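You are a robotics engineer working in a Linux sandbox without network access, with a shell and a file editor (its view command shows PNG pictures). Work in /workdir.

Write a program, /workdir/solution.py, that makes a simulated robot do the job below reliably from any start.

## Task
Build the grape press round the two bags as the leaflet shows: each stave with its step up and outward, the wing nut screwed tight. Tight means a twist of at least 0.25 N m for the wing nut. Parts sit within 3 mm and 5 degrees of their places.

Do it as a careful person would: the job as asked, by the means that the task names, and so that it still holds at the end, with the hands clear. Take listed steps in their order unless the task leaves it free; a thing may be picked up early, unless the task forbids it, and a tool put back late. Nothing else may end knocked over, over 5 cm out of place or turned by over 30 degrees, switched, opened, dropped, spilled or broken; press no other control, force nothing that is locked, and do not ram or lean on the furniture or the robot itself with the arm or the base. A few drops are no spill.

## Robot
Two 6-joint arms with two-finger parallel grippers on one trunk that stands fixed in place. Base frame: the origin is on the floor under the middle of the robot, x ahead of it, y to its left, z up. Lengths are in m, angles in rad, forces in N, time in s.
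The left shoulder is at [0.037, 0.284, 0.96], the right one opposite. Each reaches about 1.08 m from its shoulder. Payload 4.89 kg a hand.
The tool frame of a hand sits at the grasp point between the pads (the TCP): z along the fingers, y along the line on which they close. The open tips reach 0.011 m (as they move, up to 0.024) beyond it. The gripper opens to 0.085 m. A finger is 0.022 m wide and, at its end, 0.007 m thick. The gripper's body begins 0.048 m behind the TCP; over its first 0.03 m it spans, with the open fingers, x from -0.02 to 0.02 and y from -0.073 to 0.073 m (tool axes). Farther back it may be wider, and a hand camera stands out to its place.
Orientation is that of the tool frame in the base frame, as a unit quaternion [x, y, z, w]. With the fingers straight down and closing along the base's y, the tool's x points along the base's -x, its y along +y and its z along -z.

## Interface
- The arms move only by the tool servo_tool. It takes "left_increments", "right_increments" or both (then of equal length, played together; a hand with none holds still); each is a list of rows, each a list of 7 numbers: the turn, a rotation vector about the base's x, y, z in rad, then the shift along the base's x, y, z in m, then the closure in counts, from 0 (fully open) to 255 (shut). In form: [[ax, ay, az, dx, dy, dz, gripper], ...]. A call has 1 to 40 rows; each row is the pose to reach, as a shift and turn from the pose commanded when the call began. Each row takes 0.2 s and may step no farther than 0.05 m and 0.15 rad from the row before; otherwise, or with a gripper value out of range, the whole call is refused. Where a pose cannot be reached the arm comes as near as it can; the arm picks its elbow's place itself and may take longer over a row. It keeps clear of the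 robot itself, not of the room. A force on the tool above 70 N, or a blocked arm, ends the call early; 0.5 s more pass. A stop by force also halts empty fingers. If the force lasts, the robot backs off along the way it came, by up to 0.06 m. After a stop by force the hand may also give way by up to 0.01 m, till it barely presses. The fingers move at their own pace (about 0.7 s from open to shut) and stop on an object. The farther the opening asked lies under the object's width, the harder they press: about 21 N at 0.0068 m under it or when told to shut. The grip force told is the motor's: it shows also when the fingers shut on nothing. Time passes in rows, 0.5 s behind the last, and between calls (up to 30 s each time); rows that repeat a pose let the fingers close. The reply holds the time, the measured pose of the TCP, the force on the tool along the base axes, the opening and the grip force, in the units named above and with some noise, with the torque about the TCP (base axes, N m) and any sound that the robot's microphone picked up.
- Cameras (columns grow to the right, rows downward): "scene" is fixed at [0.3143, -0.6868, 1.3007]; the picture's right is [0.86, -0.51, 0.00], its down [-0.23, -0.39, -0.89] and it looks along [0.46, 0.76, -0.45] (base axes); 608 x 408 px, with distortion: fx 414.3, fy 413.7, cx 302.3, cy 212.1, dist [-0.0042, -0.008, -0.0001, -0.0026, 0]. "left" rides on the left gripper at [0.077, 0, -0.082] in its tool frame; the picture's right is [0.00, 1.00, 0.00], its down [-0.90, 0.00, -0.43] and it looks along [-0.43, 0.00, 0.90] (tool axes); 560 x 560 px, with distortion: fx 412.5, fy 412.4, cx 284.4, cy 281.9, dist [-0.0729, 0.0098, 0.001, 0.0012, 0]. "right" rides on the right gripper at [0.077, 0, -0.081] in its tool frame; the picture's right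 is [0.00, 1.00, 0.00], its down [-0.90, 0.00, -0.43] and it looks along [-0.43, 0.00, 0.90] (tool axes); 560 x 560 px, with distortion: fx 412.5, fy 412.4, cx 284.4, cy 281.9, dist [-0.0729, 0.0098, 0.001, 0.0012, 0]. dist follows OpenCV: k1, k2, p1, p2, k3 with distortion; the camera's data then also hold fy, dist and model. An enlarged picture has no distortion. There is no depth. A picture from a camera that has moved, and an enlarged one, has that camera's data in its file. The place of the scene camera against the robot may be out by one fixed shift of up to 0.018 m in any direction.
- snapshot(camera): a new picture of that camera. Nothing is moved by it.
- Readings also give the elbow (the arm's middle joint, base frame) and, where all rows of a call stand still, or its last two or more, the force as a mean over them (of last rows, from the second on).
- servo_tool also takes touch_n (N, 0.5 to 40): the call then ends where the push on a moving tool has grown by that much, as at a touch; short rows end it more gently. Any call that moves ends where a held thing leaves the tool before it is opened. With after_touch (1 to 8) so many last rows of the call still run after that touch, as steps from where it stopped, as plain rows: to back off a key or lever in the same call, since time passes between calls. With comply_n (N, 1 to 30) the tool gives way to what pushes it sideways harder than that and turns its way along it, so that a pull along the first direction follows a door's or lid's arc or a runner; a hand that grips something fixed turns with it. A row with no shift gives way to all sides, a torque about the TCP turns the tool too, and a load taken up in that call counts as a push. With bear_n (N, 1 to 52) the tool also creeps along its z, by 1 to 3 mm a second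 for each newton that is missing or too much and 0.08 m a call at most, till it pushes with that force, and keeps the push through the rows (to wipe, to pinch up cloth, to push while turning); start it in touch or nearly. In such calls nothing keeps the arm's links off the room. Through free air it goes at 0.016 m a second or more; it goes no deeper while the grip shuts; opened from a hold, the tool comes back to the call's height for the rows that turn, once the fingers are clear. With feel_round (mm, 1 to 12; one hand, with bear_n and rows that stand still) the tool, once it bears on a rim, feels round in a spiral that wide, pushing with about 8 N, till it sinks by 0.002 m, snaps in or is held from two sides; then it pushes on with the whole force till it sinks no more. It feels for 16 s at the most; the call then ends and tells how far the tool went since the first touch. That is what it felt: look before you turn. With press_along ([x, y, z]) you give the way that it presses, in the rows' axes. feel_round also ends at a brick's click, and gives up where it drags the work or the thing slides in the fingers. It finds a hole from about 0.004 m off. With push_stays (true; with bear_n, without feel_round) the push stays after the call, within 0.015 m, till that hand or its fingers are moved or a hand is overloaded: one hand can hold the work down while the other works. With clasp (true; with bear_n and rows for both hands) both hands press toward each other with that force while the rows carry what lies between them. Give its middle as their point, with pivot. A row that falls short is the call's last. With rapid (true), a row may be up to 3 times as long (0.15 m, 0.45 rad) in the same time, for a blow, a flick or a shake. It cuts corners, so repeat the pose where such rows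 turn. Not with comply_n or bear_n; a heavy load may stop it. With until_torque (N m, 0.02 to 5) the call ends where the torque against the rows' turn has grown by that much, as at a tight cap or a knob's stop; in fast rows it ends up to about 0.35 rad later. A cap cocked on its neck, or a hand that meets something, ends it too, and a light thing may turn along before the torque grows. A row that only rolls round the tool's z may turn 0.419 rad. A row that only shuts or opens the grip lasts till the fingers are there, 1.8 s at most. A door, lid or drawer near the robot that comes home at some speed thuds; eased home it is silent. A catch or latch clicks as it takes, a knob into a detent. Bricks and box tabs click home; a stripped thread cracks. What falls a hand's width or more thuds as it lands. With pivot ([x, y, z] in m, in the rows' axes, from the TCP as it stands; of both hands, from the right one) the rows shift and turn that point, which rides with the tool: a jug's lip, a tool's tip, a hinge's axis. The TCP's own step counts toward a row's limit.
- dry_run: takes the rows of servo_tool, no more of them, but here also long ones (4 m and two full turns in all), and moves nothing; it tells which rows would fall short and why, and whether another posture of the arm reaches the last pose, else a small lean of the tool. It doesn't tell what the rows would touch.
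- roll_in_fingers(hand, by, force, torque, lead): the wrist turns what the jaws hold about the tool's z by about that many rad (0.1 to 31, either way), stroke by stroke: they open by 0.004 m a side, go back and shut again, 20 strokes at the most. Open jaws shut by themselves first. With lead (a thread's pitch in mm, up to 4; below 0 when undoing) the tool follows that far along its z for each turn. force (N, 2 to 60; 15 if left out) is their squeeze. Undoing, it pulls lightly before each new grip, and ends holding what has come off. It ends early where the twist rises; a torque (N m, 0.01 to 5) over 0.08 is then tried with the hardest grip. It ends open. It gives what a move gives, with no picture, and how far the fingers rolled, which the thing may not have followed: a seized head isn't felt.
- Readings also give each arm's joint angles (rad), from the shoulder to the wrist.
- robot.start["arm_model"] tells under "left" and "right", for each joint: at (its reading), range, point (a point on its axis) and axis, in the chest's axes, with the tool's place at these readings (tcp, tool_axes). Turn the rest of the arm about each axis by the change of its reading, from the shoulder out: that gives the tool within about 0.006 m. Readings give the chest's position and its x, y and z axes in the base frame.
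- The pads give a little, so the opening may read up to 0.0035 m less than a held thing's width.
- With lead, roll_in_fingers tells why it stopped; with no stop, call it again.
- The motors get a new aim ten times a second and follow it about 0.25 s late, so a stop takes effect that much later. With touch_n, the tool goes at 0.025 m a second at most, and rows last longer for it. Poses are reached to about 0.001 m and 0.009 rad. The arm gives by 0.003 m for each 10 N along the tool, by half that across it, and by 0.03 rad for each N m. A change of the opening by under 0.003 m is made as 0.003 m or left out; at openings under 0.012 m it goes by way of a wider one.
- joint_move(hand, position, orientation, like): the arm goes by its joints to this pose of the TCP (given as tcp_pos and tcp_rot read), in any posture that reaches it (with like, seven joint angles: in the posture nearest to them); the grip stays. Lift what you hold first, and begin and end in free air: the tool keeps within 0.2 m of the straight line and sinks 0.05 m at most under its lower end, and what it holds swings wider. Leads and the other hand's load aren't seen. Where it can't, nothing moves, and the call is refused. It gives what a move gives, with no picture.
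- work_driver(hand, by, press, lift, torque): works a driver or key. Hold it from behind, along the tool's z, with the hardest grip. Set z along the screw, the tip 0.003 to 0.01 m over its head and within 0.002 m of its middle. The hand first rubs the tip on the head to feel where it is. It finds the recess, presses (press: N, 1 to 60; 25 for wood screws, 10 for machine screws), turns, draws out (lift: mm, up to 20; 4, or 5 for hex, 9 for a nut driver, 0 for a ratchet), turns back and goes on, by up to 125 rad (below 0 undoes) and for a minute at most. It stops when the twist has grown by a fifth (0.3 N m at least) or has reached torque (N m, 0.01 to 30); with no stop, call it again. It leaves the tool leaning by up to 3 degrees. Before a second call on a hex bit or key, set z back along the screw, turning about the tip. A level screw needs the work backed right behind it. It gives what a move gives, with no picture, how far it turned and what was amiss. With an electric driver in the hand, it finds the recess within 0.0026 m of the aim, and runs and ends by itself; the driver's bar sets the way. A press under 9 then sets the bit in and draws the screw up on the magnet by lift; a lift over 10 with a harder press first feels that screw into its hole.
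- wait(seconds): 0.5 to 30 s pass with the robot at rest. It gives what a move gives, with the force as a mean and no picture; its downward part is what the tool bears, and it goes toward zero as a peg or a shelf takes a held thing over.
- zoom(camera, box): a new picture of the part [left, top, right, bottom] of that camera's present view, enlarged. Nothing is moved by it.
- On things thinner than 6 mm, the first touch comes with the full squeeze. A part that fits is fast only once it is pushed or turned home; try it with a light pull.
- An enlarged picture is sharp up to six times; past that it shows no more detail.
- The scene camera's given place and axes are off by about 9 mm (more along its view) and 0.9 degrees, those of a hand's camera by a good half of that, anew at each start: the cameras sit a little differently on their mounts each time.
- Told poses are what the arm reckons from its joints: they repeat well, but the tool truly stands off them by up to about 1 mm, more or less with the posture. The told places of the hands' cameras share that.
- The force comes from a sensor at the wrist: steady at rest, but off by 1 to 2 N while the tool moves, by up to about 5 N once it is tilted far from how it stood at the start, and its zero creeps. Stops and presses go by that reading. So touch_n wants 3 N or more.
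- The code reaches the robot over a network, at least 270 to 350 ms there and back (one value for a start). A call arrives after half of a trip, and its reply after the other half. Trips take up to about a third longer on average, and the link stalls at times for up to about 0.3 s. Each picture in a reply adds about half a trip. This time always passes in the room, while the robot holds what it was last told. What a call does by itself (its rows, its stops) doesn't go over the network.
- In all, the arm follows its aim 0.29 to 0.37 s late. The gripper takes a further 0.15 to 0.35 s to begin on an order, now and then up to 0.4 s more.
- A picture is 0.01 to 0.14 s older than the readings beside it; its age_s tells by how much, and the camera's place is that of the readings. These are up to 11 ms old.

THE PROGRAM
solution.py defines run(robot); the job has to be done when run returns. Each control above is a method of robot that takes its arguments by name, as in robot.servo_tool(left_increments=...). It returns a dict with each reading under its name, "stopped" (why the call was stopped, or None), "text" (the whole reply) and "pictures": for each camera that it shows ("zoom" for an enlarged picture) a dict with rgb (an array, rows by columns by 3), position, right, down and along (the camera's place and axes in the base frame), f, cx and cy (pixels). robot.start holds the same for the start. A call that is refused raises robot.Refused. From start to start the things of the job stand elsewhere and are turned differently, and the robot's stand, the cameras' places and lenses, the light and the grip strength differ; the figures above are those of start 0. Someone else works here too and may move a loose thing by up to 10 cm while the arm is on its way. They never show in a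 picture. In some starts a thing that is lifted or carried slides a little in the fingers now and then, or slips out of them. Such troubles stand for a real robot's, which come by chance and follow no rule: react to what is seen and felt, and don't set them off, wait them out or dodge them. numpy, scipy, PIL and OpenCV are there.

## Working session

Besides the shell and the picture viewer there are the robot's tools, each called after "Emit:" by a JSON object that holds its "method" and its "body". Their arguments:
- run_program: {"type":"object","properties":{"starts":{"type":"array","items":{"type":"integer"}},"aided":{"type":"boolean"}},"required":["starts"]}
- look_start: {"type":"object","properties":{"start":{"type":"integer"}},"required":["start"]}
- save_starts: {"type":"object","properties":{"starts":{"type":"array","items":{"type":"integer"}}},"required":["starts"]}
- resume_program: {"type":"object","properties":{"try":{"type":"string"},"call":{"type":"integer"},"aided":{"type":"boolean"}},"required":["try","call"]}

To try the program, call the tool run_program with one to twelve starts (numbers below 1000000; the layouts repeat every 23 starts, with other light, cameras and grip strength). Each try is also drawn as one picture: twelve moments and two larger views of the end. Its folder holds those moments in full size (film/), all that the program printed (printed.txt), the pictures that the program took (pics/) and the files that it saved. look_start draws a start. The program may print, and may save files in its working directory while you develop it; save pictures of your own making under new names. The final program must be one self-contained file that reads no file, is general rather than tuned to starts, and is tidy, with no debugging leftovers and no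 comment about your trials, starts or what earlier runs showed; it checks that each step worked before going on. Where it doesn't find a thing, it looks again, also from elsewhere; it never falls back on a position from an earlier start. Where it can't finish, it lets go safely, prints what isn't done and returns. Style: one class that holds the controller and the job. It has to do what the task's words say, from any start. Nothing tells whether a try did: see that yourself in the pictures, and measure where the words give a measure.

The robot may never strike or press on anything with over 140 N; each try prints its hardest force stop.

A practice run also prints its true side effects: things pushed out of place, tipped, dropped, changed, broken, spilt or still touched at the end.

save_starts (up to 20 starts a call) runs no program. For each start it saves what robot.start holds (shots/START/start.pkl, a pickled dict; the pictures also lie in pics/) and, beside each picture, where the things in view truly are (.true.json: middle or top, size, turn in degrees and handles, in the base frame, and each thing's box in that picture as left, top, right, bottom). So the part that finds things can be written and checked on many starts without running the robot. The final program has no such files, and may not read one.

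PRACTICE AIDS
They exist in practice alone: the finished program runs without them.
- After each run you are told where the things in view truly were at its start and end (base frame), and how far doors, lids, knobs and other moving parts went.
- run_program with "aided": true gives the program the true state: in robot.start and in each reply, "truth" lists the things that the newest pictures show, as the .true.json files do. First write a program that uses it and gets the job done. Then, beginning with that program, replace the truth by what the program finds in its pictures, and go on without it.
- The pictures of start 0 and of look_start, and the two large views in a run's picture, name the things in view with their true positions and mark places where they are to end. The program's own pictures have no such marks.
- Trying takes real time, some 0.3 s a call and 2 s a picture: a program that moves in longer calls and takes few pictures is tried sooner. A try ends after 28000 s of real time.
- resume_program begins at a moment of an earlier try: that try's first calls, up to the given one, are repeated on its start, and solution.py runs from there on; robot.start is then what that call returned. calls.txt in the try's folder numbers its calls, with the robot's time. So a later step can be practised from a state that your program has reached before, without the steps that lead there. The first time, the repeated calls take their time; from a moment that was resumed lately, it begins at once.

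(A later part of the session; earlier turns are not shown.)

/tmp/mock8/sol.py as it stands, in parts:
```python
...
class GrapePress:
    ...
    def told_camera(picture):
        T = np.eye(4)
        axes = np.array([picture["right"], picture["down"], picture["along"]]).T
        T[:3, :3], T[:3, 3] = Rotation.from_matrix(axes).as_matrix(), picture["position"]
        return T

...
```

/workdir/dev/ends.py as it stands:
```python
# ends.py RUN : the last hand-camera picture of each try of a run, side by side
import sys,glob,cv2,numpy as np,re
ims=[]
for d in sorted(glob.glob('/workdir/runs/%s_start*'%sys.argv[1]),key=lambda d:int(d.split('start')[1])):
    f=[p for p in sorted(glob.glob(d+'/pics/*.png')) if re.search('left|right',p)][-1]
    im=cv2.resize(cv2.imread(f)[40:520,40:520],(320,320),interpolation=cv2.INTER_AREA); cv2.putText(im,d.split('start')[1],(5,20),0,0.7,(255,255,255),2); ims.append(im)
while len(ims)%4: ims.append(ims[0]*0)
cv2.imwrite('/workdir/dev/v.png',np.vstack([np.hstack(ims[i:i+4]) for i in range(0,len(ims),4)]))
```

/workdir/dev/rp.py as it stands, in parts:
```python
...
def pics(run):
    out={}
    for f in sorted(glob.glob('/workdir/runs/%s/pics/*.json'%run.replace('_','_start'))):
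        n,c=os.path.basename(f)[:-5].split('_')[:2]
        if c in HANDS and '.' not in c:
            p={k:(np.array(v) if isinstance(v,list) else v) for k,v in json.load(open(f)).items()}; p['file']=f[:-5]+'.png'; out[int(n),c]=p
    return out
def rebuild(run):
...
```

Emit:
{"method": "run_program", "body": {"starts": [153,154,155,156,157,158,159,160,161,162,163,164]}}

```text
start 153: the program ran to its end; ended at 1297 s after 537 calls; force stops 0; side effects: none; picture: runs/028_start153/film.png
truly, at the start (base frame, m): grape bag middle [0.937, 0.092, 0.774], turned 21.0 degrees; grape bag middle [0.908, -0.052, 0.774], turned -80.0 degrees; basket stave middle [0.779, 0.492, 0.8], turned 179.0 degrees; basket stave middle [0.778, 0.456, 0.8], turned 179.0 degrees; basket stave middle [0.778, 0.42, 0.8], turned 179.0 degrees; basket stave middle [0.777, 0.384, 0.8], turned 179.0 degrees; basket stave middle [0.777, 0.348, 0.8], turned 179.0 degrees; basket stave middle [0.776, 0.312, 0.8], turned 179.0 degrees; basket stave middle [0.651, 0.086, 0.8], turned 7.0 degrees; basket stave middle [0.655, 0.05, 0.8], turned 7.0 degrees; basket stave middle [0.659, 0.014, 0.8], turned 7.0 degrees; basket stave middle [0.664, -0.021, 0.8], turned 7.0 degrees; basket stave middle [0.668, -0.057, 0.8], turned 7.0 degrees; basket stave middle [0.673, -0.093, 0.8], turned 7.0 degrees; iron hoop middle [0.967, 0.459, 0.748], turned 130.0 degrees; half round board middle [0.8, -0.206, 0.754], turned 155.0 degrees
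truly, at the end (base frame, m): grape bag middle [0.821, 0.149, 0.808], turned -93.0 degrees; grape bag middle [0.759, 0.149, 0.808], turned 90.0 degrees; basket stave middle [0.759, 0.203, 0.828], turned -150.0 degrees; basket stave middle [0.79, 0.211, 0.828], turned 180.0 degrees; basket stave middle [0.82, 0.203, 0.828], turned 150.0 degrees; basket stave middle [0.843, 0.18, 0.828], turned 120.0 degrees; basket stave middle [0.851, 0.15, 0.828], turned 90.0 degrees; basket stave middle [0.843, 0.119, 0.828], turned 60.0 degrees; basket stave middle [0.79, 0.089, 0.828], turned 0.0 degrees; basket stave middle [0.655, 0.05, 0.8], turned 7.0 degrees; basket stave middle [0.659, 0.014, 0.8], turned 7.0 degrees; basket stave middle [0.664, -0.021, 0.8], turned 7.0 degrees; basket stave middle [0.82, 0.097, 0.828], turned 30.0 degrees; basket stave middle [0.737, 0.18, 0.828], turned -120.0 degrees; iron hoop middle [0.967, 0.459, 0.748], turned 130.0 degrees; half round board middle [0.8, -0.206, 0.754], turned 155.0 degrees
Not done: 3 x stave, 1 x hoop, 2 x board, 1 x block, 1 x nut, tightening the wing nut

start 154: the program ran to its end; ended at 993 s after 387 calls; force stops 0; side effects: none; picture: runs/028_start154/film.png
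truly, at the start (base frame, m): grape bag middle [0.948, -0.124, 0.774], turned 37.0 degrees; grape bag middle [0.797, -0.403, 0.774], turned -101.0 degrees; basket stave middle [0.726, 0.358, 0.8], turned -161.0 degrees; basket stave middle [0.738, 0.324, 0.8], turned -161.0 degrees; basket stave middle [0.75, 0.29, 0.8], turned -161.0 degrees; basket stave middle [0.761, 0.256, 0.8], turned -161.0 degrees; basket stave middle [0.773, 0.222, 0.8], turned -161.0 degrees; basket stave middle [0.784, 0.187, 0.8], turned -161.0 degrees; basket stave middle [0.849, -0.091, 0.8], turned -1.0 degrees; basket stave middle [0.848, -0.127, 0.8], turned -1.0 degrees; basket stave middle [0.847, -0.163, 0.8], turned -1.0 degrees; basket stave middle [0.846, -0.199, 0.8], turned -1.0 degrees; basket stave middle [0.845, -0.235, 0.8], turned -1.0 degrees; basket stave middle [0.845, -0.271, 0.8], turned -1.0 degrees; iron hoop middle [0.933, 0.233, 0.748], turned -3.0 degrees; half round board middle [0.713, -0.33, 0.754], turned 87.0 degrees
truly, at the end (base frame, m): grape bag middle [0.759, 0.0, 0.808], turned 89.0 degrees; grape bag middle [0.822, 0.0, 0.808], turned -90.0 degrees; basket stave middle [0.729, 0.0, 0.828], turned -90.0 degrees; basket stave middle [0.737, 0.03, 0.828], turned -120.0 degrees; basket stave middle [0.76, 0.053, 0.828], turned -150.0 degrees; basket stave middle [0.79, 0.061, 0.828], turned 180.0 degrees; basket stave middle [0.82, 0.053, 0.828], turned 150.0 degrees; basket stave middle [0.842, 0.03, 0.828], turned 120.0 degrees; basket stave middle [0.79, -0.06, 0.828], turned 0.0 degrees; basket stave middle [0.82, -0.052, 0.828], turned 30.0 degrees; basket stave middle [0.842, -0.03, 0.828], turned 59.0 degrees; basket stave middle [0.737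, -0.03, 0.828], turned -59.0 degrees; basket stave middle [0.76, -0.052, 0.828], turned -30.0 degrees; iron hoop middle [0.789, 0.002, 0.867], turned -90.0 degrees; half round board middle [0.759, 0.0, 0.856], turned 90.0 degrees; half round board middle [0.821, 0.0, 0.856], turned -90.0 degrees
The press is built and the wing nut is tight.

start 155: the program ran to its end; ended at 1007 s after 394 calls; force stops 0; side effects: none; picture: runs/028_start155/film.png
truly, at the start (base frame, m): grape bag middle [0.904, -0.096, 0.774], turned 165.0 degrees; grape bag middle [0.757, -0.438, 0.774], turned 163.0 degrees; basket stave middle [0.736, 0.442, 0.8], turned 174.0 degrees; basket stave middle [0.733, 0.406, 0.8], turned 174.0 degrees; basket stave middle [0.729, 0.37, 0.8], turned 174.0 degrees; basket stave middle [0.726, 0.334, 0.8], turned 174.0 degrees; basket stave middle [0.722, 0.298, 0.8], turned 174.0 degrees; basket stave middle [0.719, 0.262, 0.8], turned 174.0 degrees; basket stave middle [0.794, -0.12, 0.8], turned 3.0 degrees; basket stave middle [0.796, -0.156, 0.8], turned 3.0 degrees; basket stave middle [0.798, -0.192, 0.8], turned 3.0 degrees; basket stave middle [0.799, -0.228, 0.8], turned 3.0 degrees; basket stave middle [0.801, -0.264, 0.8], turned 3.0 degrees; basket stave middle [0.803, -0.3, 0.8], turned 3.0 degrees; iron hoop middle [0.92, 0.448, 0.748], turned 120.0 degrees; half round board middle [0.705, -0.159, 0.754], turned 85.0 degrees
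truly, at the end (base frame, m): grape bag middle [0.821, 0.049, 0.808], turned -90.0 degrees; grape bag middle [0.76, 0.05, 0.808], turned 90.0 degrees; basket stave middle [0.738, 0.08, 0.828], turned -120.0 degrees; basket stave middle [0.76, 0.103, 0.828], turned -150.0 degrees; basket stave middle [0.79, 0.111, 0.828], turned -180.0 degrees; basket stave middle [0.82, 0.103, 0.828], turned 150.0 degrees; basket stave middle [0.843, 0.08, 0.828], turned 120.0 degrees; basket stave middle [0.851, 0.05, 0.828], turned 90.0 degrees; basket stave middle [0.79, -0.011, 0.828], turned 0.0 degrees; basket stave middle [0.821, -0.003, 0.828], turned 30.0 degrees; basket stave middle [0.843, 0.02, 0.828], turned 60.0 degrees; basket stave middle [0.729, 0.05, 0.828], turned -90.0 degrees; basket stave middle [0.737, 0.02, 0.828], turned -60.0 degrees; basket stave middle [0.759, -0.003, 0.828], turned -30.0 degrees; iron hoop middle [0.791, 0.05, 0.867], turned 90.0 degrees; half round board middle [0.759, 0.05, 0.856], turned 90.0 degrees
The press is built and the wing nut is tight.

start 156: the program ran to its end; ended at 940 s after 348 calls; force stops 0; side effects: none; picture: runs/028_start156/film.png
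truly, at the start (base frame, m): grape bag middle [0.959, 0.098, 0.774], turned 147.0 degrees; grape bag middle [0.82, -0.377, 0.774], turned -179.0 degrees; basket stave middle [0.729, 0.431, 0.8], turned -163.0 degrees; basket stave middle [0.739, 0.397, 0.8], turned -163.0 degrees; basket stave middle [0.749, 0.363, 0.8], turned -163.0 degrees; basket stave middle [0.76, 0.328, 0.8], turned -163.0 degrees; basket stave middle [0.77, 0.294, 0.8], turned -163.0 degrees; basket stave middle [0.781, 0.259, 0.8], turned -163.0 degrees; basket stave middle [0.822, -0.126, 0.8], turned 17.0 degrees; basket stave middle [0.832, -0.161, 0.8], turned 17.0 degrees; basket stave middle [0.843, -0.196, 0.8], turned 17.0 degrees; basket stave middle [0.853, -0.23, 0.8], turned 17.0 degrees; basket stave middle [0.863, -0.265, 0.8], turned 17.0 degrees; basket stave middle [0.873, -0.299, 0.8], turned 17.0 degrees; iron hoop middle [0.95, 0.363, 0.748], turned -18.0 degrees; half round board middle [0.962, -0.026, 0.754], turned 75.0 degrees
truly, at the end (base frame, m): grape bag middle [0.76, 0.05, 0.808], turned 90.0 degrees; grape bag middle [0.82, 0.049, 0.808], turned -90.0 degrees; basket stave middle [0.737, 0.081, 0.828], turned -120.0 degrees; basket stave middle [0.76, 0.102, 0.828], turned -150.0 degrees; basket stave middle [0.79, 0.111, 0.828], turned 180.0 degrees; basket stave middle [0.821, 0.103, 0.828], turned 150.0 degrees; basket stave middle [0.843, 0.08, 0.828], turned 120.0 degrees; basket stave middle [0.851, 0.05, 0.828], turned 90.0 degrees; basket stave middle [0.79, -0.011, 0.828], turned 0.0 degrees; basket stave middle [0.82, -0.003, 0.828], turned 30.0 degrees; basket stave middle [0.843, 0.019, 0.828], turned 59.0 degrees; basket stave middle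 [0.729, 0.05, 0.828], turned -90.0 degrees; basket stave middle [0.737, 0.02, 0.828], turned -60.0 degrees; basket stave middle [0.759, -0.003, 0.828], turned -30.0 degrees; iron hoop middle [0.79, 0.051, 0.867], turned -90.0 degrees; half round board middle [0.758, 0.05, 0.856], turned 90.0 degrees
The press is built and the wing nut is tight.

start 157: the program ran to its end; ended at 914 s after 341 calls; force stops 0; side effects: none; picture: runs/028_start157/film.png
truly, at the start (base frame, m): grape bag middle [1.013, -0.277, 0.774], turned 95.0 degrees; grape bag middle [0.903, -0.06, 0.774], turned 140.0 degrees; basket stave middle [0.774, 0.377, 0.8], turned -179.0 degrees; basket stave middle [0.775, 0.341, 0.8], turned -179.0 degrees; basket stave middle [0.776, 0.305, 0.8], turned -179.0 degrees; basket stave middle [0.776, 0.269, 0.8], turned -179.0 degrees; basket stave middle [0.777, 0.233, 0.8], turned -179.0 degrees; basket stave middle [0.778, 0.197, 0.8], turned -179.0 degrees; basket stave middle [0.861, -0.17, 0.8], turned -31.0 degrees; basket stave middle [0.843, -0.201, 0.8], turned -31.0 degrees; basket stave middle [0.825, -0.232, 0.8], turned -31.0 degrees; basket stave middle [0.806, -0.263, 0.8], turned -31.0 degrees; basket stave middle [0.788, -0.294, 0.8], turned -31.0 degrees; basket stave middle [0.77, -0.325, 0.8], turned -31.0 degrees; iron hoop middle [1.015, 0.415, 0.748], turned 0.0 degrees; half round board middle [0.667, -0.059, 0.754], turned 80.0 degrees
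truly, at the end (base frame, m): grape bag middle [0.76, 0.049, 0.808], turned 90.0 degrees; grape bag middle [0.821, 0.05, 0.808], turned -90.0 degrees; basket stave middle [0.737, 0.081, 0.828], turned -120.0 degrees; basket stave middle [0.759, 0.103, 0.828], turned -150.0 degrees; basket stave middle [0.79, 0.111, 0.828], turned -180.0 degrees; basket stave middle [0.82, 0.103, 0.828], turned 150.0 degrees; basket stave middle [0.843, 0.08, 0.828], turned 120.0 degrees; basket stave middle [0.851, 0.05, 0.828], turned 90.0 degrees; basket stave middle [0.79, -0.011, 0.828], turned 0.0 degrees; basket stave middle [0.82, -0.003, 0.828], turned 30.0 degrees; basket stave middle [0.843, 0.019, 0.828], turned 60.0 degrees; basket stave middle [0.729, 0.05, 0.828], turned -90.0 degrees; basket stave middle [0.737, 0.02, 0.828], turned -60.0 degrees; basket stave middle [0.759, -0.003, 0.828], turned -30.0 degrees; iron hoop middle [0.791, 0.05, 0.867], turned -90.0 degrees; half round board middle [0.821, 0.05, 0.856], turned -90.0 degrees
The press is built and the wing nut is tight.

start 158: the program ran to its end; ended at 899 s after 344 calls; force stops 0; side effects: none; picture: runs/028_start158/film.png
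truly, at the start (base frame, m): grape bag middle [0.935, -0.169, 0.774], turned -22.0 degrees; grape bag middle [0.932, -0.054, 0.774], turned 67.0 degrees; basket stave middle [0.775, 0.451, 0.8], turned 179.0 degrees; basket stave middle [0.774, 0.415, 0.8], turned 179.0 degrees; basket stave middle [0.774, 0.379, 0.8], turned 179.0 degrees; basket stave middle [0.773, 0.343, 0.8], turned 179.0 degrees; basket stave middle [0.773, 0.307, 0.8], turned 179.0 degrees; basket stave middle [0.772, 0.271, 0.8], turned 179.0 degrees; basket stave middle [0.757, -0.125, 0.8], turned 10.0 degrees; basket stave middle [0.763, -0.16, 0.8], turned 10.0 degrees; basket stave middle [0.77, -0.196, 0.8], turned 10.0 degrees; basket stave middle [0.776, -0.231, 0.8], turned 10.0 degrees; basket stave middle [0.783, -0.267, 0.8], turned 10.0 degrees; basket stave middle [0.789, -0.302, 0.8], turned 10.0 degrees; iron hoop middle [0.919, 0.38, 0.748], turned -80.0 degrees; half round board middle [0.674, -0.095, 0.754], turned -84.0 degrees
truly, at the end (base frame, m): grape bag middle [0.76, 0.049, 0.808], turned 90.0 degrees; grape bag middle [0.82, 0.05, 0.808], turned -90.0 degrees; basket stave middle [0.737, 0.081, 0.828], turned -120.0 degrees; basket stave middle [0.759, 0.103, 0.828], turned -150.0 degrees; basket stave middle [0.79, 0.111, 0.828], turned 180.0 degrees; basket stave middle [0.82, 0.103, 0.828], turned 150.0 degrees; basket stave middle [0.843, 0.08, 0.828], turned 120.0 degrees; basket stave middle [0.851, 0.05, 0.828], turned 90.0 degrees; basket stave middle [0.79, -0.011, 0.828], turned 0.0 degrees; basket stave middle [0.82, -0.003, 0.828], turned 30.0 degrees; basket stave middle [0.843, 0.019, 0.828], turned 60.0 degrees; basket stave middle [0.729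, 0.05, 0.828], turned -90.0 degrees; basket stave middle [0.737, 0.019, 0.828], turned -60.0 degrees; basket stave middle [0.759, -0.003, 0.828], turned -30.0 degrees; iron hoop middle [0.79, 0.051, 0.867], turned -90.0 degrees; half round board middle [0.82, 0.05, 0.856], turned -90.0 degrees
The press is built and the wing nut is tight.

start 159: the program ran to its end; ended at 902 s after 341 calls; force stops 0; side effects: none; picture: runs/028_start159/film.png
truly, at the start (base frame, m): grape bag middle [0.946, -0.159, 0.774], turned -141.0 degrees; grape bag middle [0.952, -0.324, 0.774], turned 16.0 degrees; basket stave middle [0.796, 0.229, 0.8], turned 158.0 degrees; basket stave middle [0.783, 0.195, 0.8], turned 158.0 degrees; basket stave middle [0.77, 0.162, 0.8], turned 158.0 degrees; basket stave middle [0.756, 0.129, 0.8], turned 158.0 degrees; basket stave middle [0.743, 0.095, 0.8], turned 158.0 degrees; basket stave middle [0.73, 0.062, 0.8], turned 158.0 degrees; basket stave middle [0.835, -0.213, 0.8], turned -4.0 degrees; basket stave middle [0.832, -0.249, 0.8], turned -4.0 degrees; basket stave middle [0.83, -0.285, 0.8], turned -4.0 degrees; basket stave middle [0.827, -0.321, 0.8], turned -4.0 degrees; basket stave middle [0.825, -0.357, 0.8], turned -4.0 degrees; basket stave middle [0.822, -0.393, 0.8], turned -4.0 degrees; iron hoop middle [0.94, 0.111, 0.748], turned -10.0 degrees; half round board middle [0.737, -0.234, 0.754], turned 72.0 degrees
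truly, at the end (base frame, m): grape bag middle [0.87, -0.052, 0.808], turned -90.0 degrees; grape bag middle [0.81, -0.051, 0.808], turned 89.0 degrees; basket stave middle [0.787, -0.02, 0.828], turned -120.0 degrees; basket stave middle [0.809, 0.003, 0.828], turned -150.0 degrees; basket stave middle [0.84, 0.011, 0.828], turned 179.0 degrees; basket stave middle [0.87, 0.003, 0.828], turned 150.0 degrees; basket stave middle [0.892, -0.019, 0.828], turned 120.0 degrees; basket stave middle [0.84, -0.111, 0.828], turned 0.0 degrees; basket stave middle [0.87, -0.103, 0.828], turned 30.0 degrees; basket stave middle [0.893, -0.081, 0.828], turned 61.0 degrees; basket stave middle [0.901, -0.05, 0.828], turned 91.0 degrees; basket stave middle [0.779, -0.05, 0.828], turned -90.0 degrees; basket stave middle [0.787, -0.081, 0.828], turned -60.0 degrees; basket stave middle [0.809, -0.103, 0.828], turned -30.0 degrees; iron hoop middle [0.839, -0.051, 0.867], turned 90.0 degrees; half round board middle [0.809, -0.05, 0.856], turned 90.0 degrees
The press is built and the wing nut is tight.

start 160: the program ran to its end; ended at 906 s after 346 calls; force stops 0; side effects: none; picture: runs/028_start160/film.png
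truly, at the start (base frame, m): grape bag middle [0.991, -0.2, 0.774], turned 115.0 degrees; grape bag middle [0.84, -0.187, 0.774], turned -103.0 degrees; basket stave middle [0.762, 0.476, 0.8], turned -172.0 degrees; basket stave middle [0.767, 0.44, 0.8], turned -172.0 degrees; basket stave middle [0.772, 0.405, 0.8], turned -172.0 degrees; basket stave middle [0.776, 0.369, 0.8], turned -172.0 degrees; basket stave middle [0.781, 0.333, 0.8], turned -172.0 degrees; basket stave middle [0.786, 0.298, 0.8], turned -172.0 degrees; basket stave middle [0.77, -0.016, 0.8], turned 0.0 degrees; basket stave middle [0.77, -0.052, 0.8], turned 0.0 degrees; basket stave middle [0.77, -0.088, 0.8], turned 0.0 degrees; basket stave middle [0.77, -0.124, 0.8], turned 0.0 degrees; basket stave middle [0.77, -0.16, 0.8], turned 0.0 degrees; basket stave middle [0.77, -0.196, 0.8], turned 0.0 degrees; iron hoop middle [0.909, 0.411, 0.748], turned 98.0 degrees; half round board middle [0.886, -0.015, 0.754], turned 80.0 degrees
truly, at the end (base frame, m): grape bag middle [0.76, 0.15, 0.808], turned 89.0 degrees; grape bag middle [0.82, 0.151, 0.808], turned -89.0 degrees; basket stave middle [0.738, 0.18, 0.828], turned -121.0 degrees; basket stave middle [0.76, 0.202, 0.828], turned -150.0 degrees; basket stave middle [0.79, 0.21, 0.828], turned -180.0 degrees; basket stave middle [0.82, 0.203, 0.828], turned 151.0 degrees; basket stave middle [0.843, 0.181, 0.828], turned 120.0 degrees; basket stave middle [0.843, 0.12, 0.828], turned 60.0 degrees; basket stave middle [0.79, 0.089, 0.828], turned 0.0 degrees; basket stave middle [0.82, 0.097, 0.828], turned 30.0 degrees; basket stave middle [0.851, 0.15, 0.828], turned 90.0 degrees; basket stave middle [0.729, 0.15,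 0.828], turned -91.0 degrees; basket stave middle [0.737, 0.119, 0.828], turned -60.0 degrees; basket stave middle [0.76, 0.097, 0.828], turned -30.0 degrees; iron hoop middle [0.791, 0.148, 0.867], turned -91.0 degrees; half round board middle [0.76, 0.149, 0.856], turned 90.0 degrees
The press is built and the wing nut is tight.

start 161: the program ran to its end; ended at 839 s after 334 calls; force stops 0; side effects: none; picture: runs/028_start161/film.png
truly, at the start (base frame, m): grape bag middle [0.88, -0.099, 0.774], turned 60.0 degrees; grape bag middle [0.928, 0.025, 0.774], turned -91.0 degrees; basket stave middle [0.777, 0.506, 0.8], turned 177.0 degrees; basket stave middle [0.775, 0.47, 0.8], turned 177.0 degrees; basket stave middle [0.774, 0.434, 0.8], turned 177.0 degrees; basket stave middle [0.772, 0.398, 0.8], turned 177.0 degrees; basket stave middle [0.77, 0.362, 0.8], turned 177.0 degrees; basket stave middle [0.769, 0.326, 0.8], turned 177.0 degrees; basket stave middle [0.771, -0.022, 0.8], turned -2.0 degrees; basket stave middle [0.77, -0.058, 0.8], turned -2.0 degrees; basket stave middle [0.768, -0.094, 0.8], turned -2.0 degrees; basket stave middle [0.767, -0.13, 0.8], turned -2.0 degrees; basket stave middle [0.766, -0.166, 0.8], turned -2.0 degrees; basket stave middle [0.764, -0.202, 0.8], turned -2.0 degrees; iron hoop middle [0.907, 0.526, 0.748], turned -83.0 degrees; half round board middle [0.672, -0.031, 0.754], turned -138.0 degrees
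truly, at the end (base frame, m): grape bag middle [0.76, 0.149, 0.808], turned 89.0 degrees; grape bag middle [0.82, 0.15, 0.808], turned -90.0 degrees; basket stave middle [0.737, 0.18, 0.828], turned -120.0 degrees; basket stave middle [0.759, 0.202, 0.828], turned -151.0 degrees; basket stave middle [0.79, 0.211, 0.828], turned 180.0 degrees; basket stave middle [0.82, 0.203, 0.828], turned 150.0 degrees; basket stave middle [0.843, 0.18, 0.828], turned 120.0 degrees; basket stave middle [0.851, 0.15, 0.828], turned 90.0 degrees; basket stave middle [0.79, 0.089, 0.828], turned 0.0 degrees; basket stave middle [0.82, 0.097, 0.828], turned 30.0 degrees; basket stave middle [0.843, 0.119, 0.828], turned 60.0 degrees; basket stave middle [0.729, 0.15, 0.828], turned -90.0 degrees; basket stave middle [0.737, 0.119, 0.828], turned -60.0 degrees; basket stave middle [0.759, 0.097, 0.828], turned -30.0 degrees; iron hoop middle [0.789, 0.149, 0.867], turned 89.0 degrees; half round board middle [0.821, 0.15, 0.856], turned -90.0 degrees
The press is built and the wing nut is tight.

start 162: the program ran to its end; ended at 905 s after 346 calls; force stops 0; side effects: none; picture: runs/028_start162/film.png
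truly, at the start (base frame, m): grape bag middle [0.83, -0.075, 0.774], turned 2.0 degrees; grape bag middle [0.89, -0.345, 0.774], turned 63.0 degrees; basket stave middle [0.76, 0.403, 0.8], turned -179.0 degrees; basket stave middle [0.76, 0.367, 0.8], turned -179.0 degrees; basket stave middle [0.761, 0.331, 0.8], turned -179.0 degrees; basket stave middle [0.762, 0.295, 0.8], turned -179.0 degrees; basket stave middle [0.762, 0.259, 0.8], turned -179.0 degrees; basket stave middle [0.763, 0.223, 0.8], turned -179.0 degrees; basket stave middle [0.775, -0.135, 0.8], turned 0.0 degrees; basket stave middle [0.775, -0.171, 0.8], turned 0.0 degrees; basket stave middle [0.775, -0.207, 0.8], turned 0.0 degrees; basket stave middle [0.775, -0.243, 0.8], turned 0.0 degrees; basket stave middle [0.775, -0.279, 0.8], turned 0.0 degrees; basket stave middle [0.775, -0.315, 0.8], turned 0.0 degrees; iron hoop middle [1.014, 0.386, 0.748], turned -84.0 degrees; half round board middle [0.691, -0.166, 0.754], turned -122.0 degrees
truly, at the end (base frame, m): grape bag middle [0.821, 0.049, 0.808], turned -89.0 degrees; grape bag middle [0.759, 0.05, 0.808], turned 89.0 degrees; basket stave middle [0.737, 0.08, 0.828], turned -119.0 degrees; basket stave middle [0.759, 0.103, 0.828], turned -150.0 degrees; basket stave middle [0.79, 0.11, 0.828], turned 180.0 degrees; basket stave middle [0.82, 0.103, 0.828], turned 150.0 degrees; basket stave middle [0.843, 0.08, 0.828], turned 120.0 degrees; basket stave middle [0.85, 0.05, 0.828], turned 90.0 degrees; basket stave middle [0.79, -0.011, 0.828], turned 0.0 degrees; basket stave middle [0.82, -0.003, 0.828], turned 30.0 degrees; basket stave middle [0.843, 0.019, 0.828], turned 60.0 degrees; basket stave middle [0.729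, 0.05, 0.828], turned -90.0 degrees; basket stave middle [0.737, 0.02, 0.828], turned -60.0 degrees; basket stave middle [0.759, -0.003, 0.828], turned -30.0 degrees; iron hoop middle [0.791, 0.05, 0.867], turned -89.0 degrees; half round board middle [0.82, 0.05, 0.856], turned -90.0 degrees
The press is built and the wing nut is tight.

start 163: the program ran to its end; ended at 1049 s after 388 calls; force stops 0; side effects: none; picture: runs/028_start163/film.png
truly, at the start (base frame, m): grape bag middle [0.957, 0.042, 0.774], turned 51.0 degrees; grape bag middle [0.868, -0.363, 0.774], turned -26.0 degrees; basket stave middle [0.775, 0.415, 0.8], turned 180.0 degrees; basket stave middle [0.775, 0.379, 0.8], turned 180.0 degrees; basket stave middle [0.775, 0.343, 0.8], turned 180.0 degrees; basket stave middle [0.775, 0.307, 0.8], turned 180.0 degrees; basket stave middle [0.775, 0.271, 0.8], turned 180.0 degrees; basket stave middle [0.775, 0.235, 0.8], turned 180.0 degrees; basket stave middle [0.791, -0.089, 0.8], turned 0.0 degrees; basket stave middle [0.791, -0.125, 0.8], turned 0.0 degrees; basket stave middle [0.791, -0.161, 0.8], turned 0.0 degrees; basket stave middle [0.79, -0.197, 0.8], turned 0.0 degrees; basket stave middle [0.79, -0.233, 0.8], turned 0.0 degrees; basket stave middle [0.79, -0.269, 0.8], turned 0.0 degrees; iron hoop middle [0.93, 0.44, 0.748], turned -51.0 degrees; half round board middle [0.954, -0.172, 0.754], turned 63.0 degrees
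truly, at the end (base frame, m): grape bag middle [0.76, 0.05, 0.808], turned 91.0 degrees; grape bag middle [0.82, 0.05, 0.808], turned -90.0 degrees; basket stave middle [0.737, 0.08, 0.828], turned -120.0 degrees; basket stave middle [0.759, 0.103, 0.828], turned -150.0 degrees; basket stave middle [0.79, 0.111, 0.828], turned 180.0 degrees; basket stave middle [0.82, 0.103, 0.828], turned 150.0 degrees; basket stave middle [0.843, 0.08, 0.828], turned 120.0 degrees; basket stave middle [0.851, 0.05, 0.828], turned 90.0 degrees; basket stave middle [0.79, -0.011, 0.828], turned 0.0 degrees; basket stave middle [0.821, -0.003, 0.828], turned 30.0 degrees; basket stave middle [0.843, 0.02, 0.828], turned 60.0 degrees; basket stave middle [0.729, 0.05, 0.828], turned -90.0 degrees; basket stave middle [0.737, 0.02, 0.828], turned -59.0 degrees; basket stave middle [0.759, -0.003, 0.828], turned -30.0 degrees; iron hoop middle [0.79, 0.051, 0.867], turned -90.0 degrees; half round board middle [0.76, 0.05, 0.856], turned 90.0 degrees
The press is built and the wing nut is tight.

start 164: the program ran to its end; ended at 913 s after 344 calls; force stops 0; side effects: none; picture: runs/028_start164/film.png
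truly, at the start (base frame, m): grape bag middle [0.832, -0.049, 0.774], turned -159.0 degrees; grape bag middle [1.015, -0.245, 0.774], turned 34.0 degrees; basket stave middle [0.802, 0.46, 0.8], turned 170.0 degrees; basket stave middle [0.796, 0.425, 0.8], turned 170.0 degrees; basket stave middle [0.79, 0.389, 0.8], turned 170.0 degrees; basket stave middle [0.783, 0.354, 0.8], turned 170.0 degrees; basket stave middle [0.777, 0.318, 0.8], turned 170.0 degrees; basket stave middle [0.771, 0.283, 0.8], turned 170.0 degrees; basket stave middle [0.711, -0.035, 0.8], turned 8.0 degrees; basket stave middle [0.717, -0.07, 0.8], turned 8.0 degrees; basket stave middle [0.722, -0.106, 0.8], turned 8.0 degrees; basket stave middle [0.727, -0.142, 0.8], turned 8.0 degrees; basket stave middle [0.732, -0.177, 0.8], turned 8.0 degrees; basket stave middle [0.737, -0.213, 0.8], turned 8.0 degrees; iron hoop middle [0.965, 0.492, 0.748], turned -175.0 degrees; half round board middle [0.669, 0.062, 0.754], turned 173.0 degrees
truly, at the end (base frame, m): grape bag middle [0.82, 0.15, 0.808], turned -90.0 degrees; grape bag middle [0.76, 0.149, 0.808], turned 89.0 degrees; basket stave middle [0.759, 0.202, 0.828], turned -150.0 degrees; basket stave middle [0.79, 0.21, 0.828], turned 180.0 degrees; basket stave middle [0.82, 0.202, 0.828], turned 150.0 degrees; basket stave middle [0.843, 0.181, 0.828], turned 120.0 degrees; basket stave middle [0.851, 0.15, 0.828], turned 90.0 degrees; basket stave middle [0.821, 0.097, 0.828], turned 29.0 degrees; basket stave middle [0.79, 0.089, 0.828], turned 0.0 degrees; basket stave middle [0.843, 0.119, 0.828], turned 60.0 degrees; basket stave middle [0.738, 0.18, 0.828], turned -120.0 degrees; basket stave middle [0.729, 0.15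, 0.828], turned -89.0 degrees; basket stave middle [0.737, 0.12, 0.828], turned -60.0 degrees; basket stave middle [0.759, 0.097, 0.828], turned -30.0 degrees; iron hoop middle [0.79, 0.15, 0.867], turned 90.0 degrees; half round board middle [0.821, 0.15, 0.856], turned -90.0 degrees
The press is built and the wing nut is tight.
```

```bash
cd /workdir/dev; rm -f v.png; python3 ends.py 028; cat rp.py; cat mp.py; ls ../runs | grep -E "start(15|38|61|84|107|130)$"; ls ../runs/028_start153/pics | wc -l
```

```text
# rp.py : rebuilds the calibration of a try without logs from its pictures
from lib import *
def pics(run):
    out={}
    for f in sorted(glob.glob('/workdir/runs/%s/pics/*.json'%run.replace('_','_start'))):
        n,c=os.path.basename(f)[:-5].split('_')[:2]
        if c in HANDS and '.' not in c:
            p={k:(np.array(v) if isinstance(v,list) else v) for k,v in json.load(open(f)).items()}; p['file']=f[:-5]+'.png'; out[int(n),c]=p
    return out
def rebuild(run):
    g,_=revive(sorted(glob.glob('/workdir/runs/021_start117/s*.pkl'))[0]); g.things=[]; g.calibrated=set(); g.mount_error={h:np.eye(4) for h in HANDS}; g.press={}
    P=pics(run); keys=list(P)
    def view(k,w=0.085):
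        k=k if isinstance(k,tuple) else next(q for q in keys if q[0]==k)
        g.width[k[1]]=w; return g.view_of(k[1],dict(P[k],rgb=cv2.imread(P[k]['file'])[...,::-1].copy()))
    views=[view(k) for k in keys[:6]]
    for h in HANDS: g.balance([v for v in views if v.hand==h])
    todo=iter(keys[6:]); g.go=lambda *a: True; g.look=lambda h: view(next(todo))
    assert g.find_press(views); return g,view
if __name__=='__main__':
    g,view=rebuild('022_129')
    def sd(ns,w=0.085):
        vs=[view(n,w) for n in ns]; bag=Record(kind='bag',pose=g.press[vs[0].hand]@g.pose((0,0,FLOOR),np.pi)@g.pose((0.0006,0,0)))
        T,s,ok=g.seated(vs,bag); M=g.pose(g.middle('bag',np.eye(4))); print(ns,six(inv(bag.pose@M)@T@M),round(s,2),ok)
    g.things=[Record(kind='bag',pose=g.press['left']@g.pose((0,0,FLOOR)))]
    sd([93],0.05)
    for n in (108,122,136,150,164,177): sd([n],0.013)
# mp.py RUN_S n n ... : the program's plain pictures by file number
import sys,glob,cv2,numpy as np
d='/workdir/runs/'+sys.argv[1].replace('_','_start'); ims=[]
for n in sys.argv[2:]:
    f=glob.glob(d+'/pics/%03d_*.png'%int(n))[0]; im=cv2.resize(cv2.imread(f),(320,320),interpolation=cv2.INTER_AREA); cv2.putText(im,f.split('/')[-1][:-4],(5,20),0,0.6,(255,255,255),2); ims.append(im)
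while len(ims)%4: ims.append(ims[0]*0)
cv2.imwrite('/workdir/dev/v.png',np.vstack([np.hstack(ims[i:i+4]) for i in range(0,len(ims),4)]))
015_start38
019_start84
022_start130
482
```

View /workdir/dev/v.png

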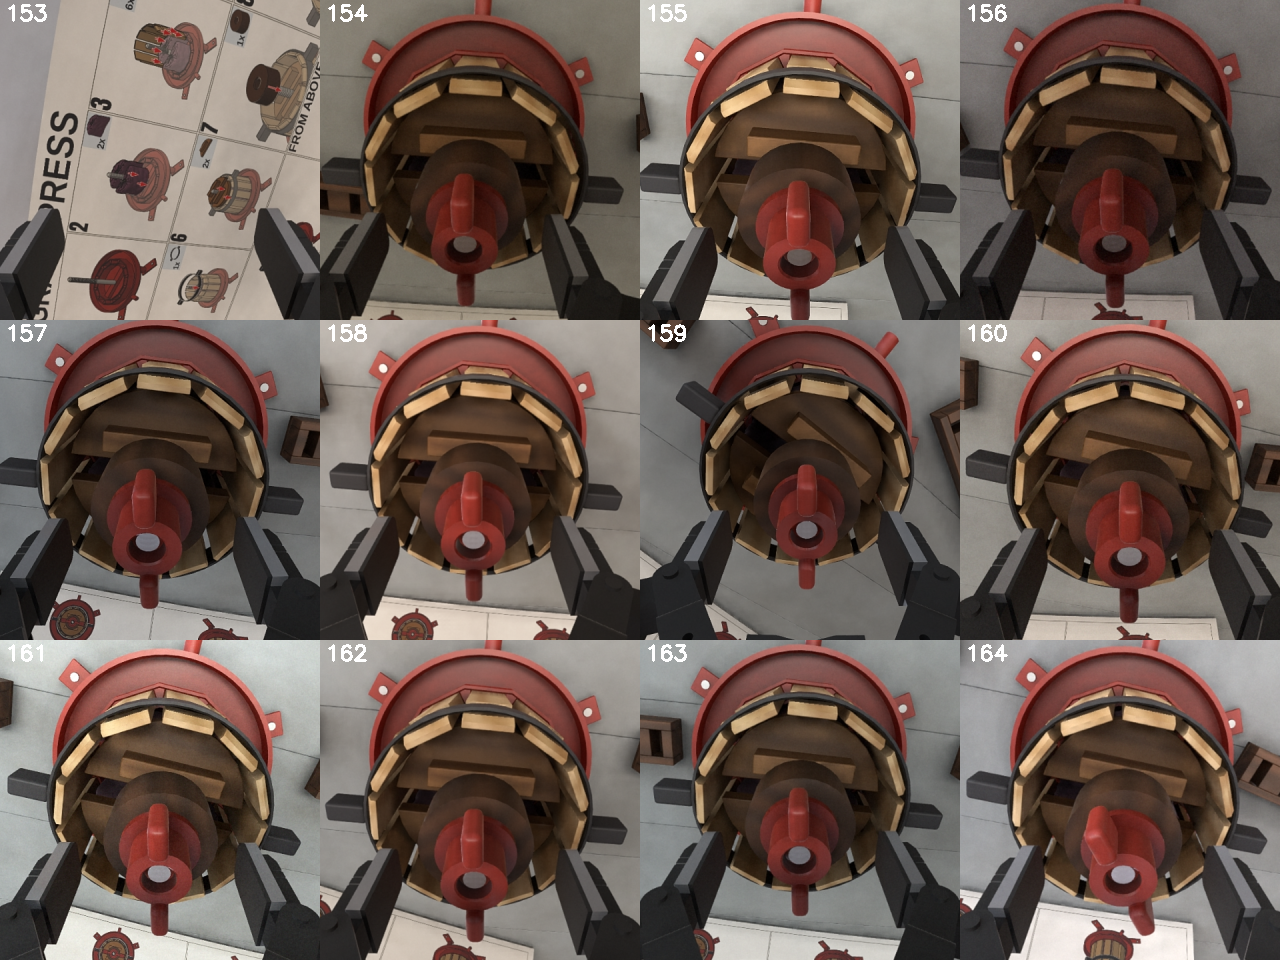

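View /workdir/runs/028_start153/film.png

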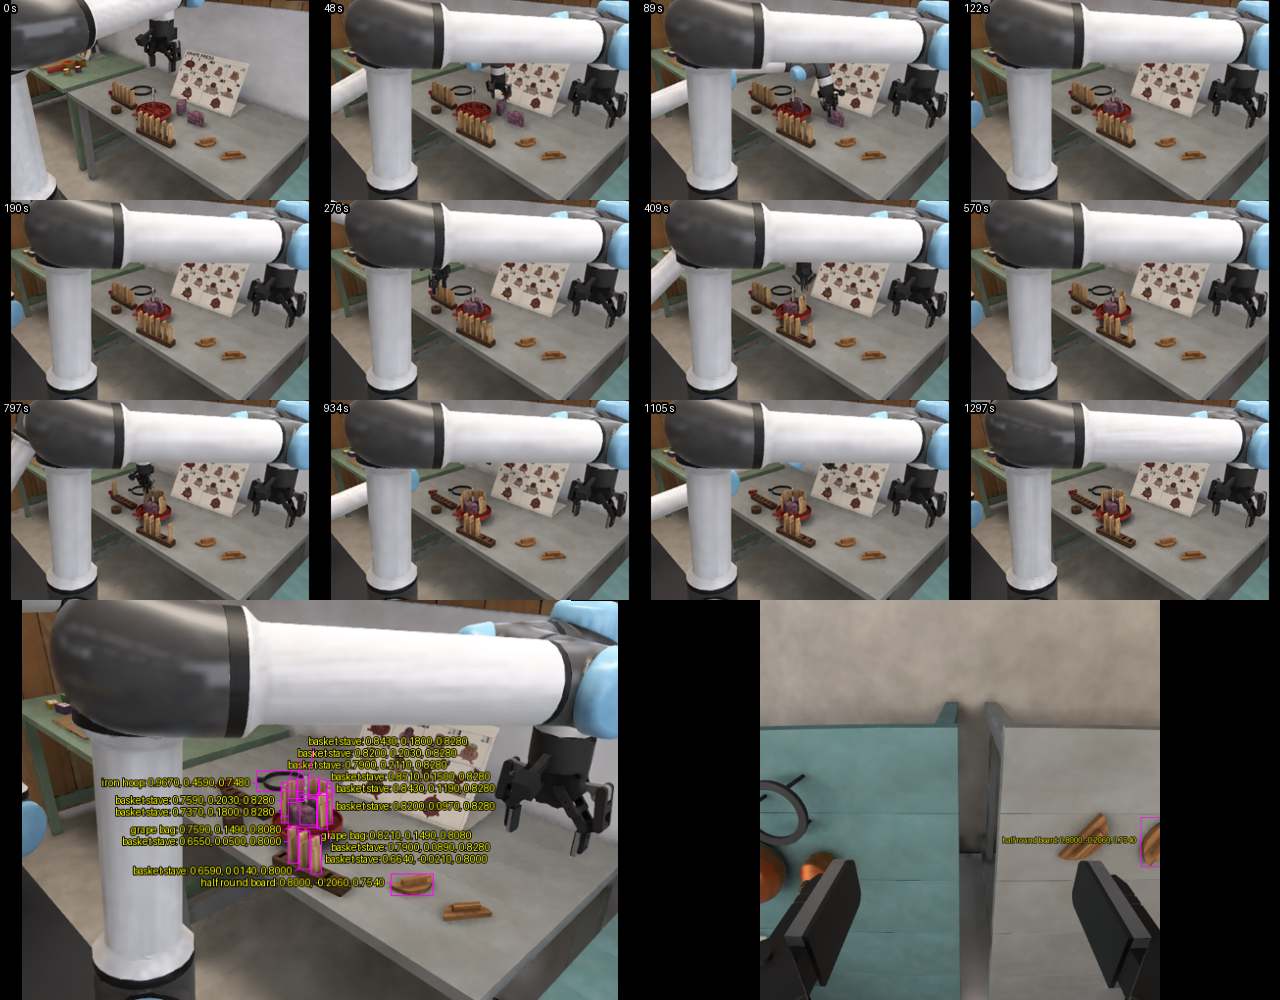

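```bash
cd /workdir/dev; cat > /tmp/r153.py <<'E'
from rp import *
import time
g,view=rebuild('028_153')
P=pics('028_153')
for k,p in P.items():
    T=g.told_camera(p)@inv(g.mount[k[1]]); 
    if abs(T[2,3]-1.13)<0.005: print(k,np.round(T[:3,3],2))
pickle.dump((g.mount_error,g.press,g.grey),open('/tmp/cal153.pkl','wb'))
print(g.press, g.grey)
E
OMP_NUM_THREADS=1 PYTHONPATH=.:$PYTHONPATH python3 /tmp/r153.py 2>&1 | tr '\n' ' ' | fold -w 200
```

```text
(5, 'left') [0.73 0.52 1.13] (6, 'right') [ 0.73 -0.42  1.13] (8, 'left') [0.73 0.2  1.13] (9, 'right') [ 0.73 -0.11  1.13] (68, 'left') [0.73 0.52 1.13] (69, 'right') [ 0.73 -0.42  1.13] (71, 'left')
 [0.73 0.2  1.13] (72, 'right') [ 0.73 -0.11  1.13] (103, 'left') [0.77 0.56 1.13] (104, 'right') [ 0.77 -0.38  1.13] (106, 'left') [0.77 0.24 1.13] (107, 'right') [ 0.77 -0.07  1.13] (137, 'left') [0
.69 0.48 1.13] (138, 'right') [ 0.69 -0.46  1.13] (140, 'left') [0.69 0.16 1.13] (141, 'right') [ 0.69 -0.15  1.13] (226, 'left') [0.73 0.52 1.13] (227, 'right') [ 0.73 -0.42  1.13] (229, 'left') [0.7
3 0.2  1.13] (230, 'right') [ 0.73 -0.11  1.13] (257, 'left') [0.77 0.56 1.13] (258, 'right') [ 0.77 -0.38  1.13] (260, 'left') [0.77 0.24 1.13] (261, 'right') [ 0.77 -0.07  1.13] (288, 'left') [0.69 
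0.48 1.13] (290, 'right') [ 0.69 -0.46  1.13] (292, 'left') [0.69 0.16 1.13] (293, 'right') [ 0.69 -0.15  1.13] (402, 'left') [0.73 0.52 1.13] (403, 'right') [ 0.73 -0.42  1.13] (405, 'left') [0.73 0.
2  1.13] (406, 'right') [ 0.73 -0.11  1.13] (421, 'left') [0.77 0.56 1.13] (422, 'right') [ 0.77 -0.38  1.13] (424, 'left') [0.77 0.24 1.13] (425, 'right') [ 0.77 -0.07  1.13] (440, 'left') [0.69 0.48
 1.13] (441, 'right') [ 0.69 -0.46  1.13] (443, 'left') [0.69 0.16 1.13] (444, 'right') [ 0.69 -0.15  1.13] (459, 'left') [0.73 0.52 1.13] (460, 'right') [ 0.73 -0.42  1.13] (462, 'left') [0.73 0.2  1
.13] (463, 'right') [ 0.73 -0.11  1.13] (477, 'left') [0.77 0.56 1.13] (478, 'right') [ 0.77 -0.38  1.13] (480, 'left') [0.77 0.24 1.13] (481, 'right') [ 0.77 -0.07  1.13] (496, 'left') [0.69 0.48 1.1
3] (497, 'right') [ 0.69 -0.46  1.13] (499, 'left') [0.69 0.16 1.13] (500, 'right') [ 0.69 -0.15  1.13] (538, 'left') [0.73 0.52 1.13] (539, 'right') [ 0.73 -0.42  1.13] (541, 'left') [0.73 0.2  1.13]
 (542, 'right') [ 0.73 -0.11  1.13] (556, 'left') [0.77 0.56 1.13] (557, 'right') [ 0.77 -0.38  1.13] (559, 'left') [0.77 0.24 1.13] (560, 'right') [ 0.77 -0.07  1.13] (575, 'left') [0.69 0.48 1.13] (
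576, 'right') [ 0.69 -0.46  1.13] (578, 'left') [0.69 0.16 1.13] (579, 'right') [ 0.69 -0.15  1.13] {'right': array([[ 1.    , -0.004 ,  0.    ,  0.7909],        [ 0.004 ,  1.    ,  0.    ,  0.1505], 
       [ 0.    ,  0.    ,  1.    ,  0.74  ],        [ 0.    ,  0.    ,  0.    ,  1.    ]]), 'left': array([[ 1.    ,  0.0024,  0.    ,  0.791 ],        [-0.0024,  1.    ,  0.    ,  0.1505],        [ 0
.    ,  0.    ,  1.    ,  0.74  ],        [ 0.    ,  0.    ,  0.    ,  1.    ]])} {'left': array([115.8029, 107.623 ,  99.7253], dtype=float32), 'right': array([134.3592, 125.6097, 118.5263], dtype=fl
oat32)} 
```

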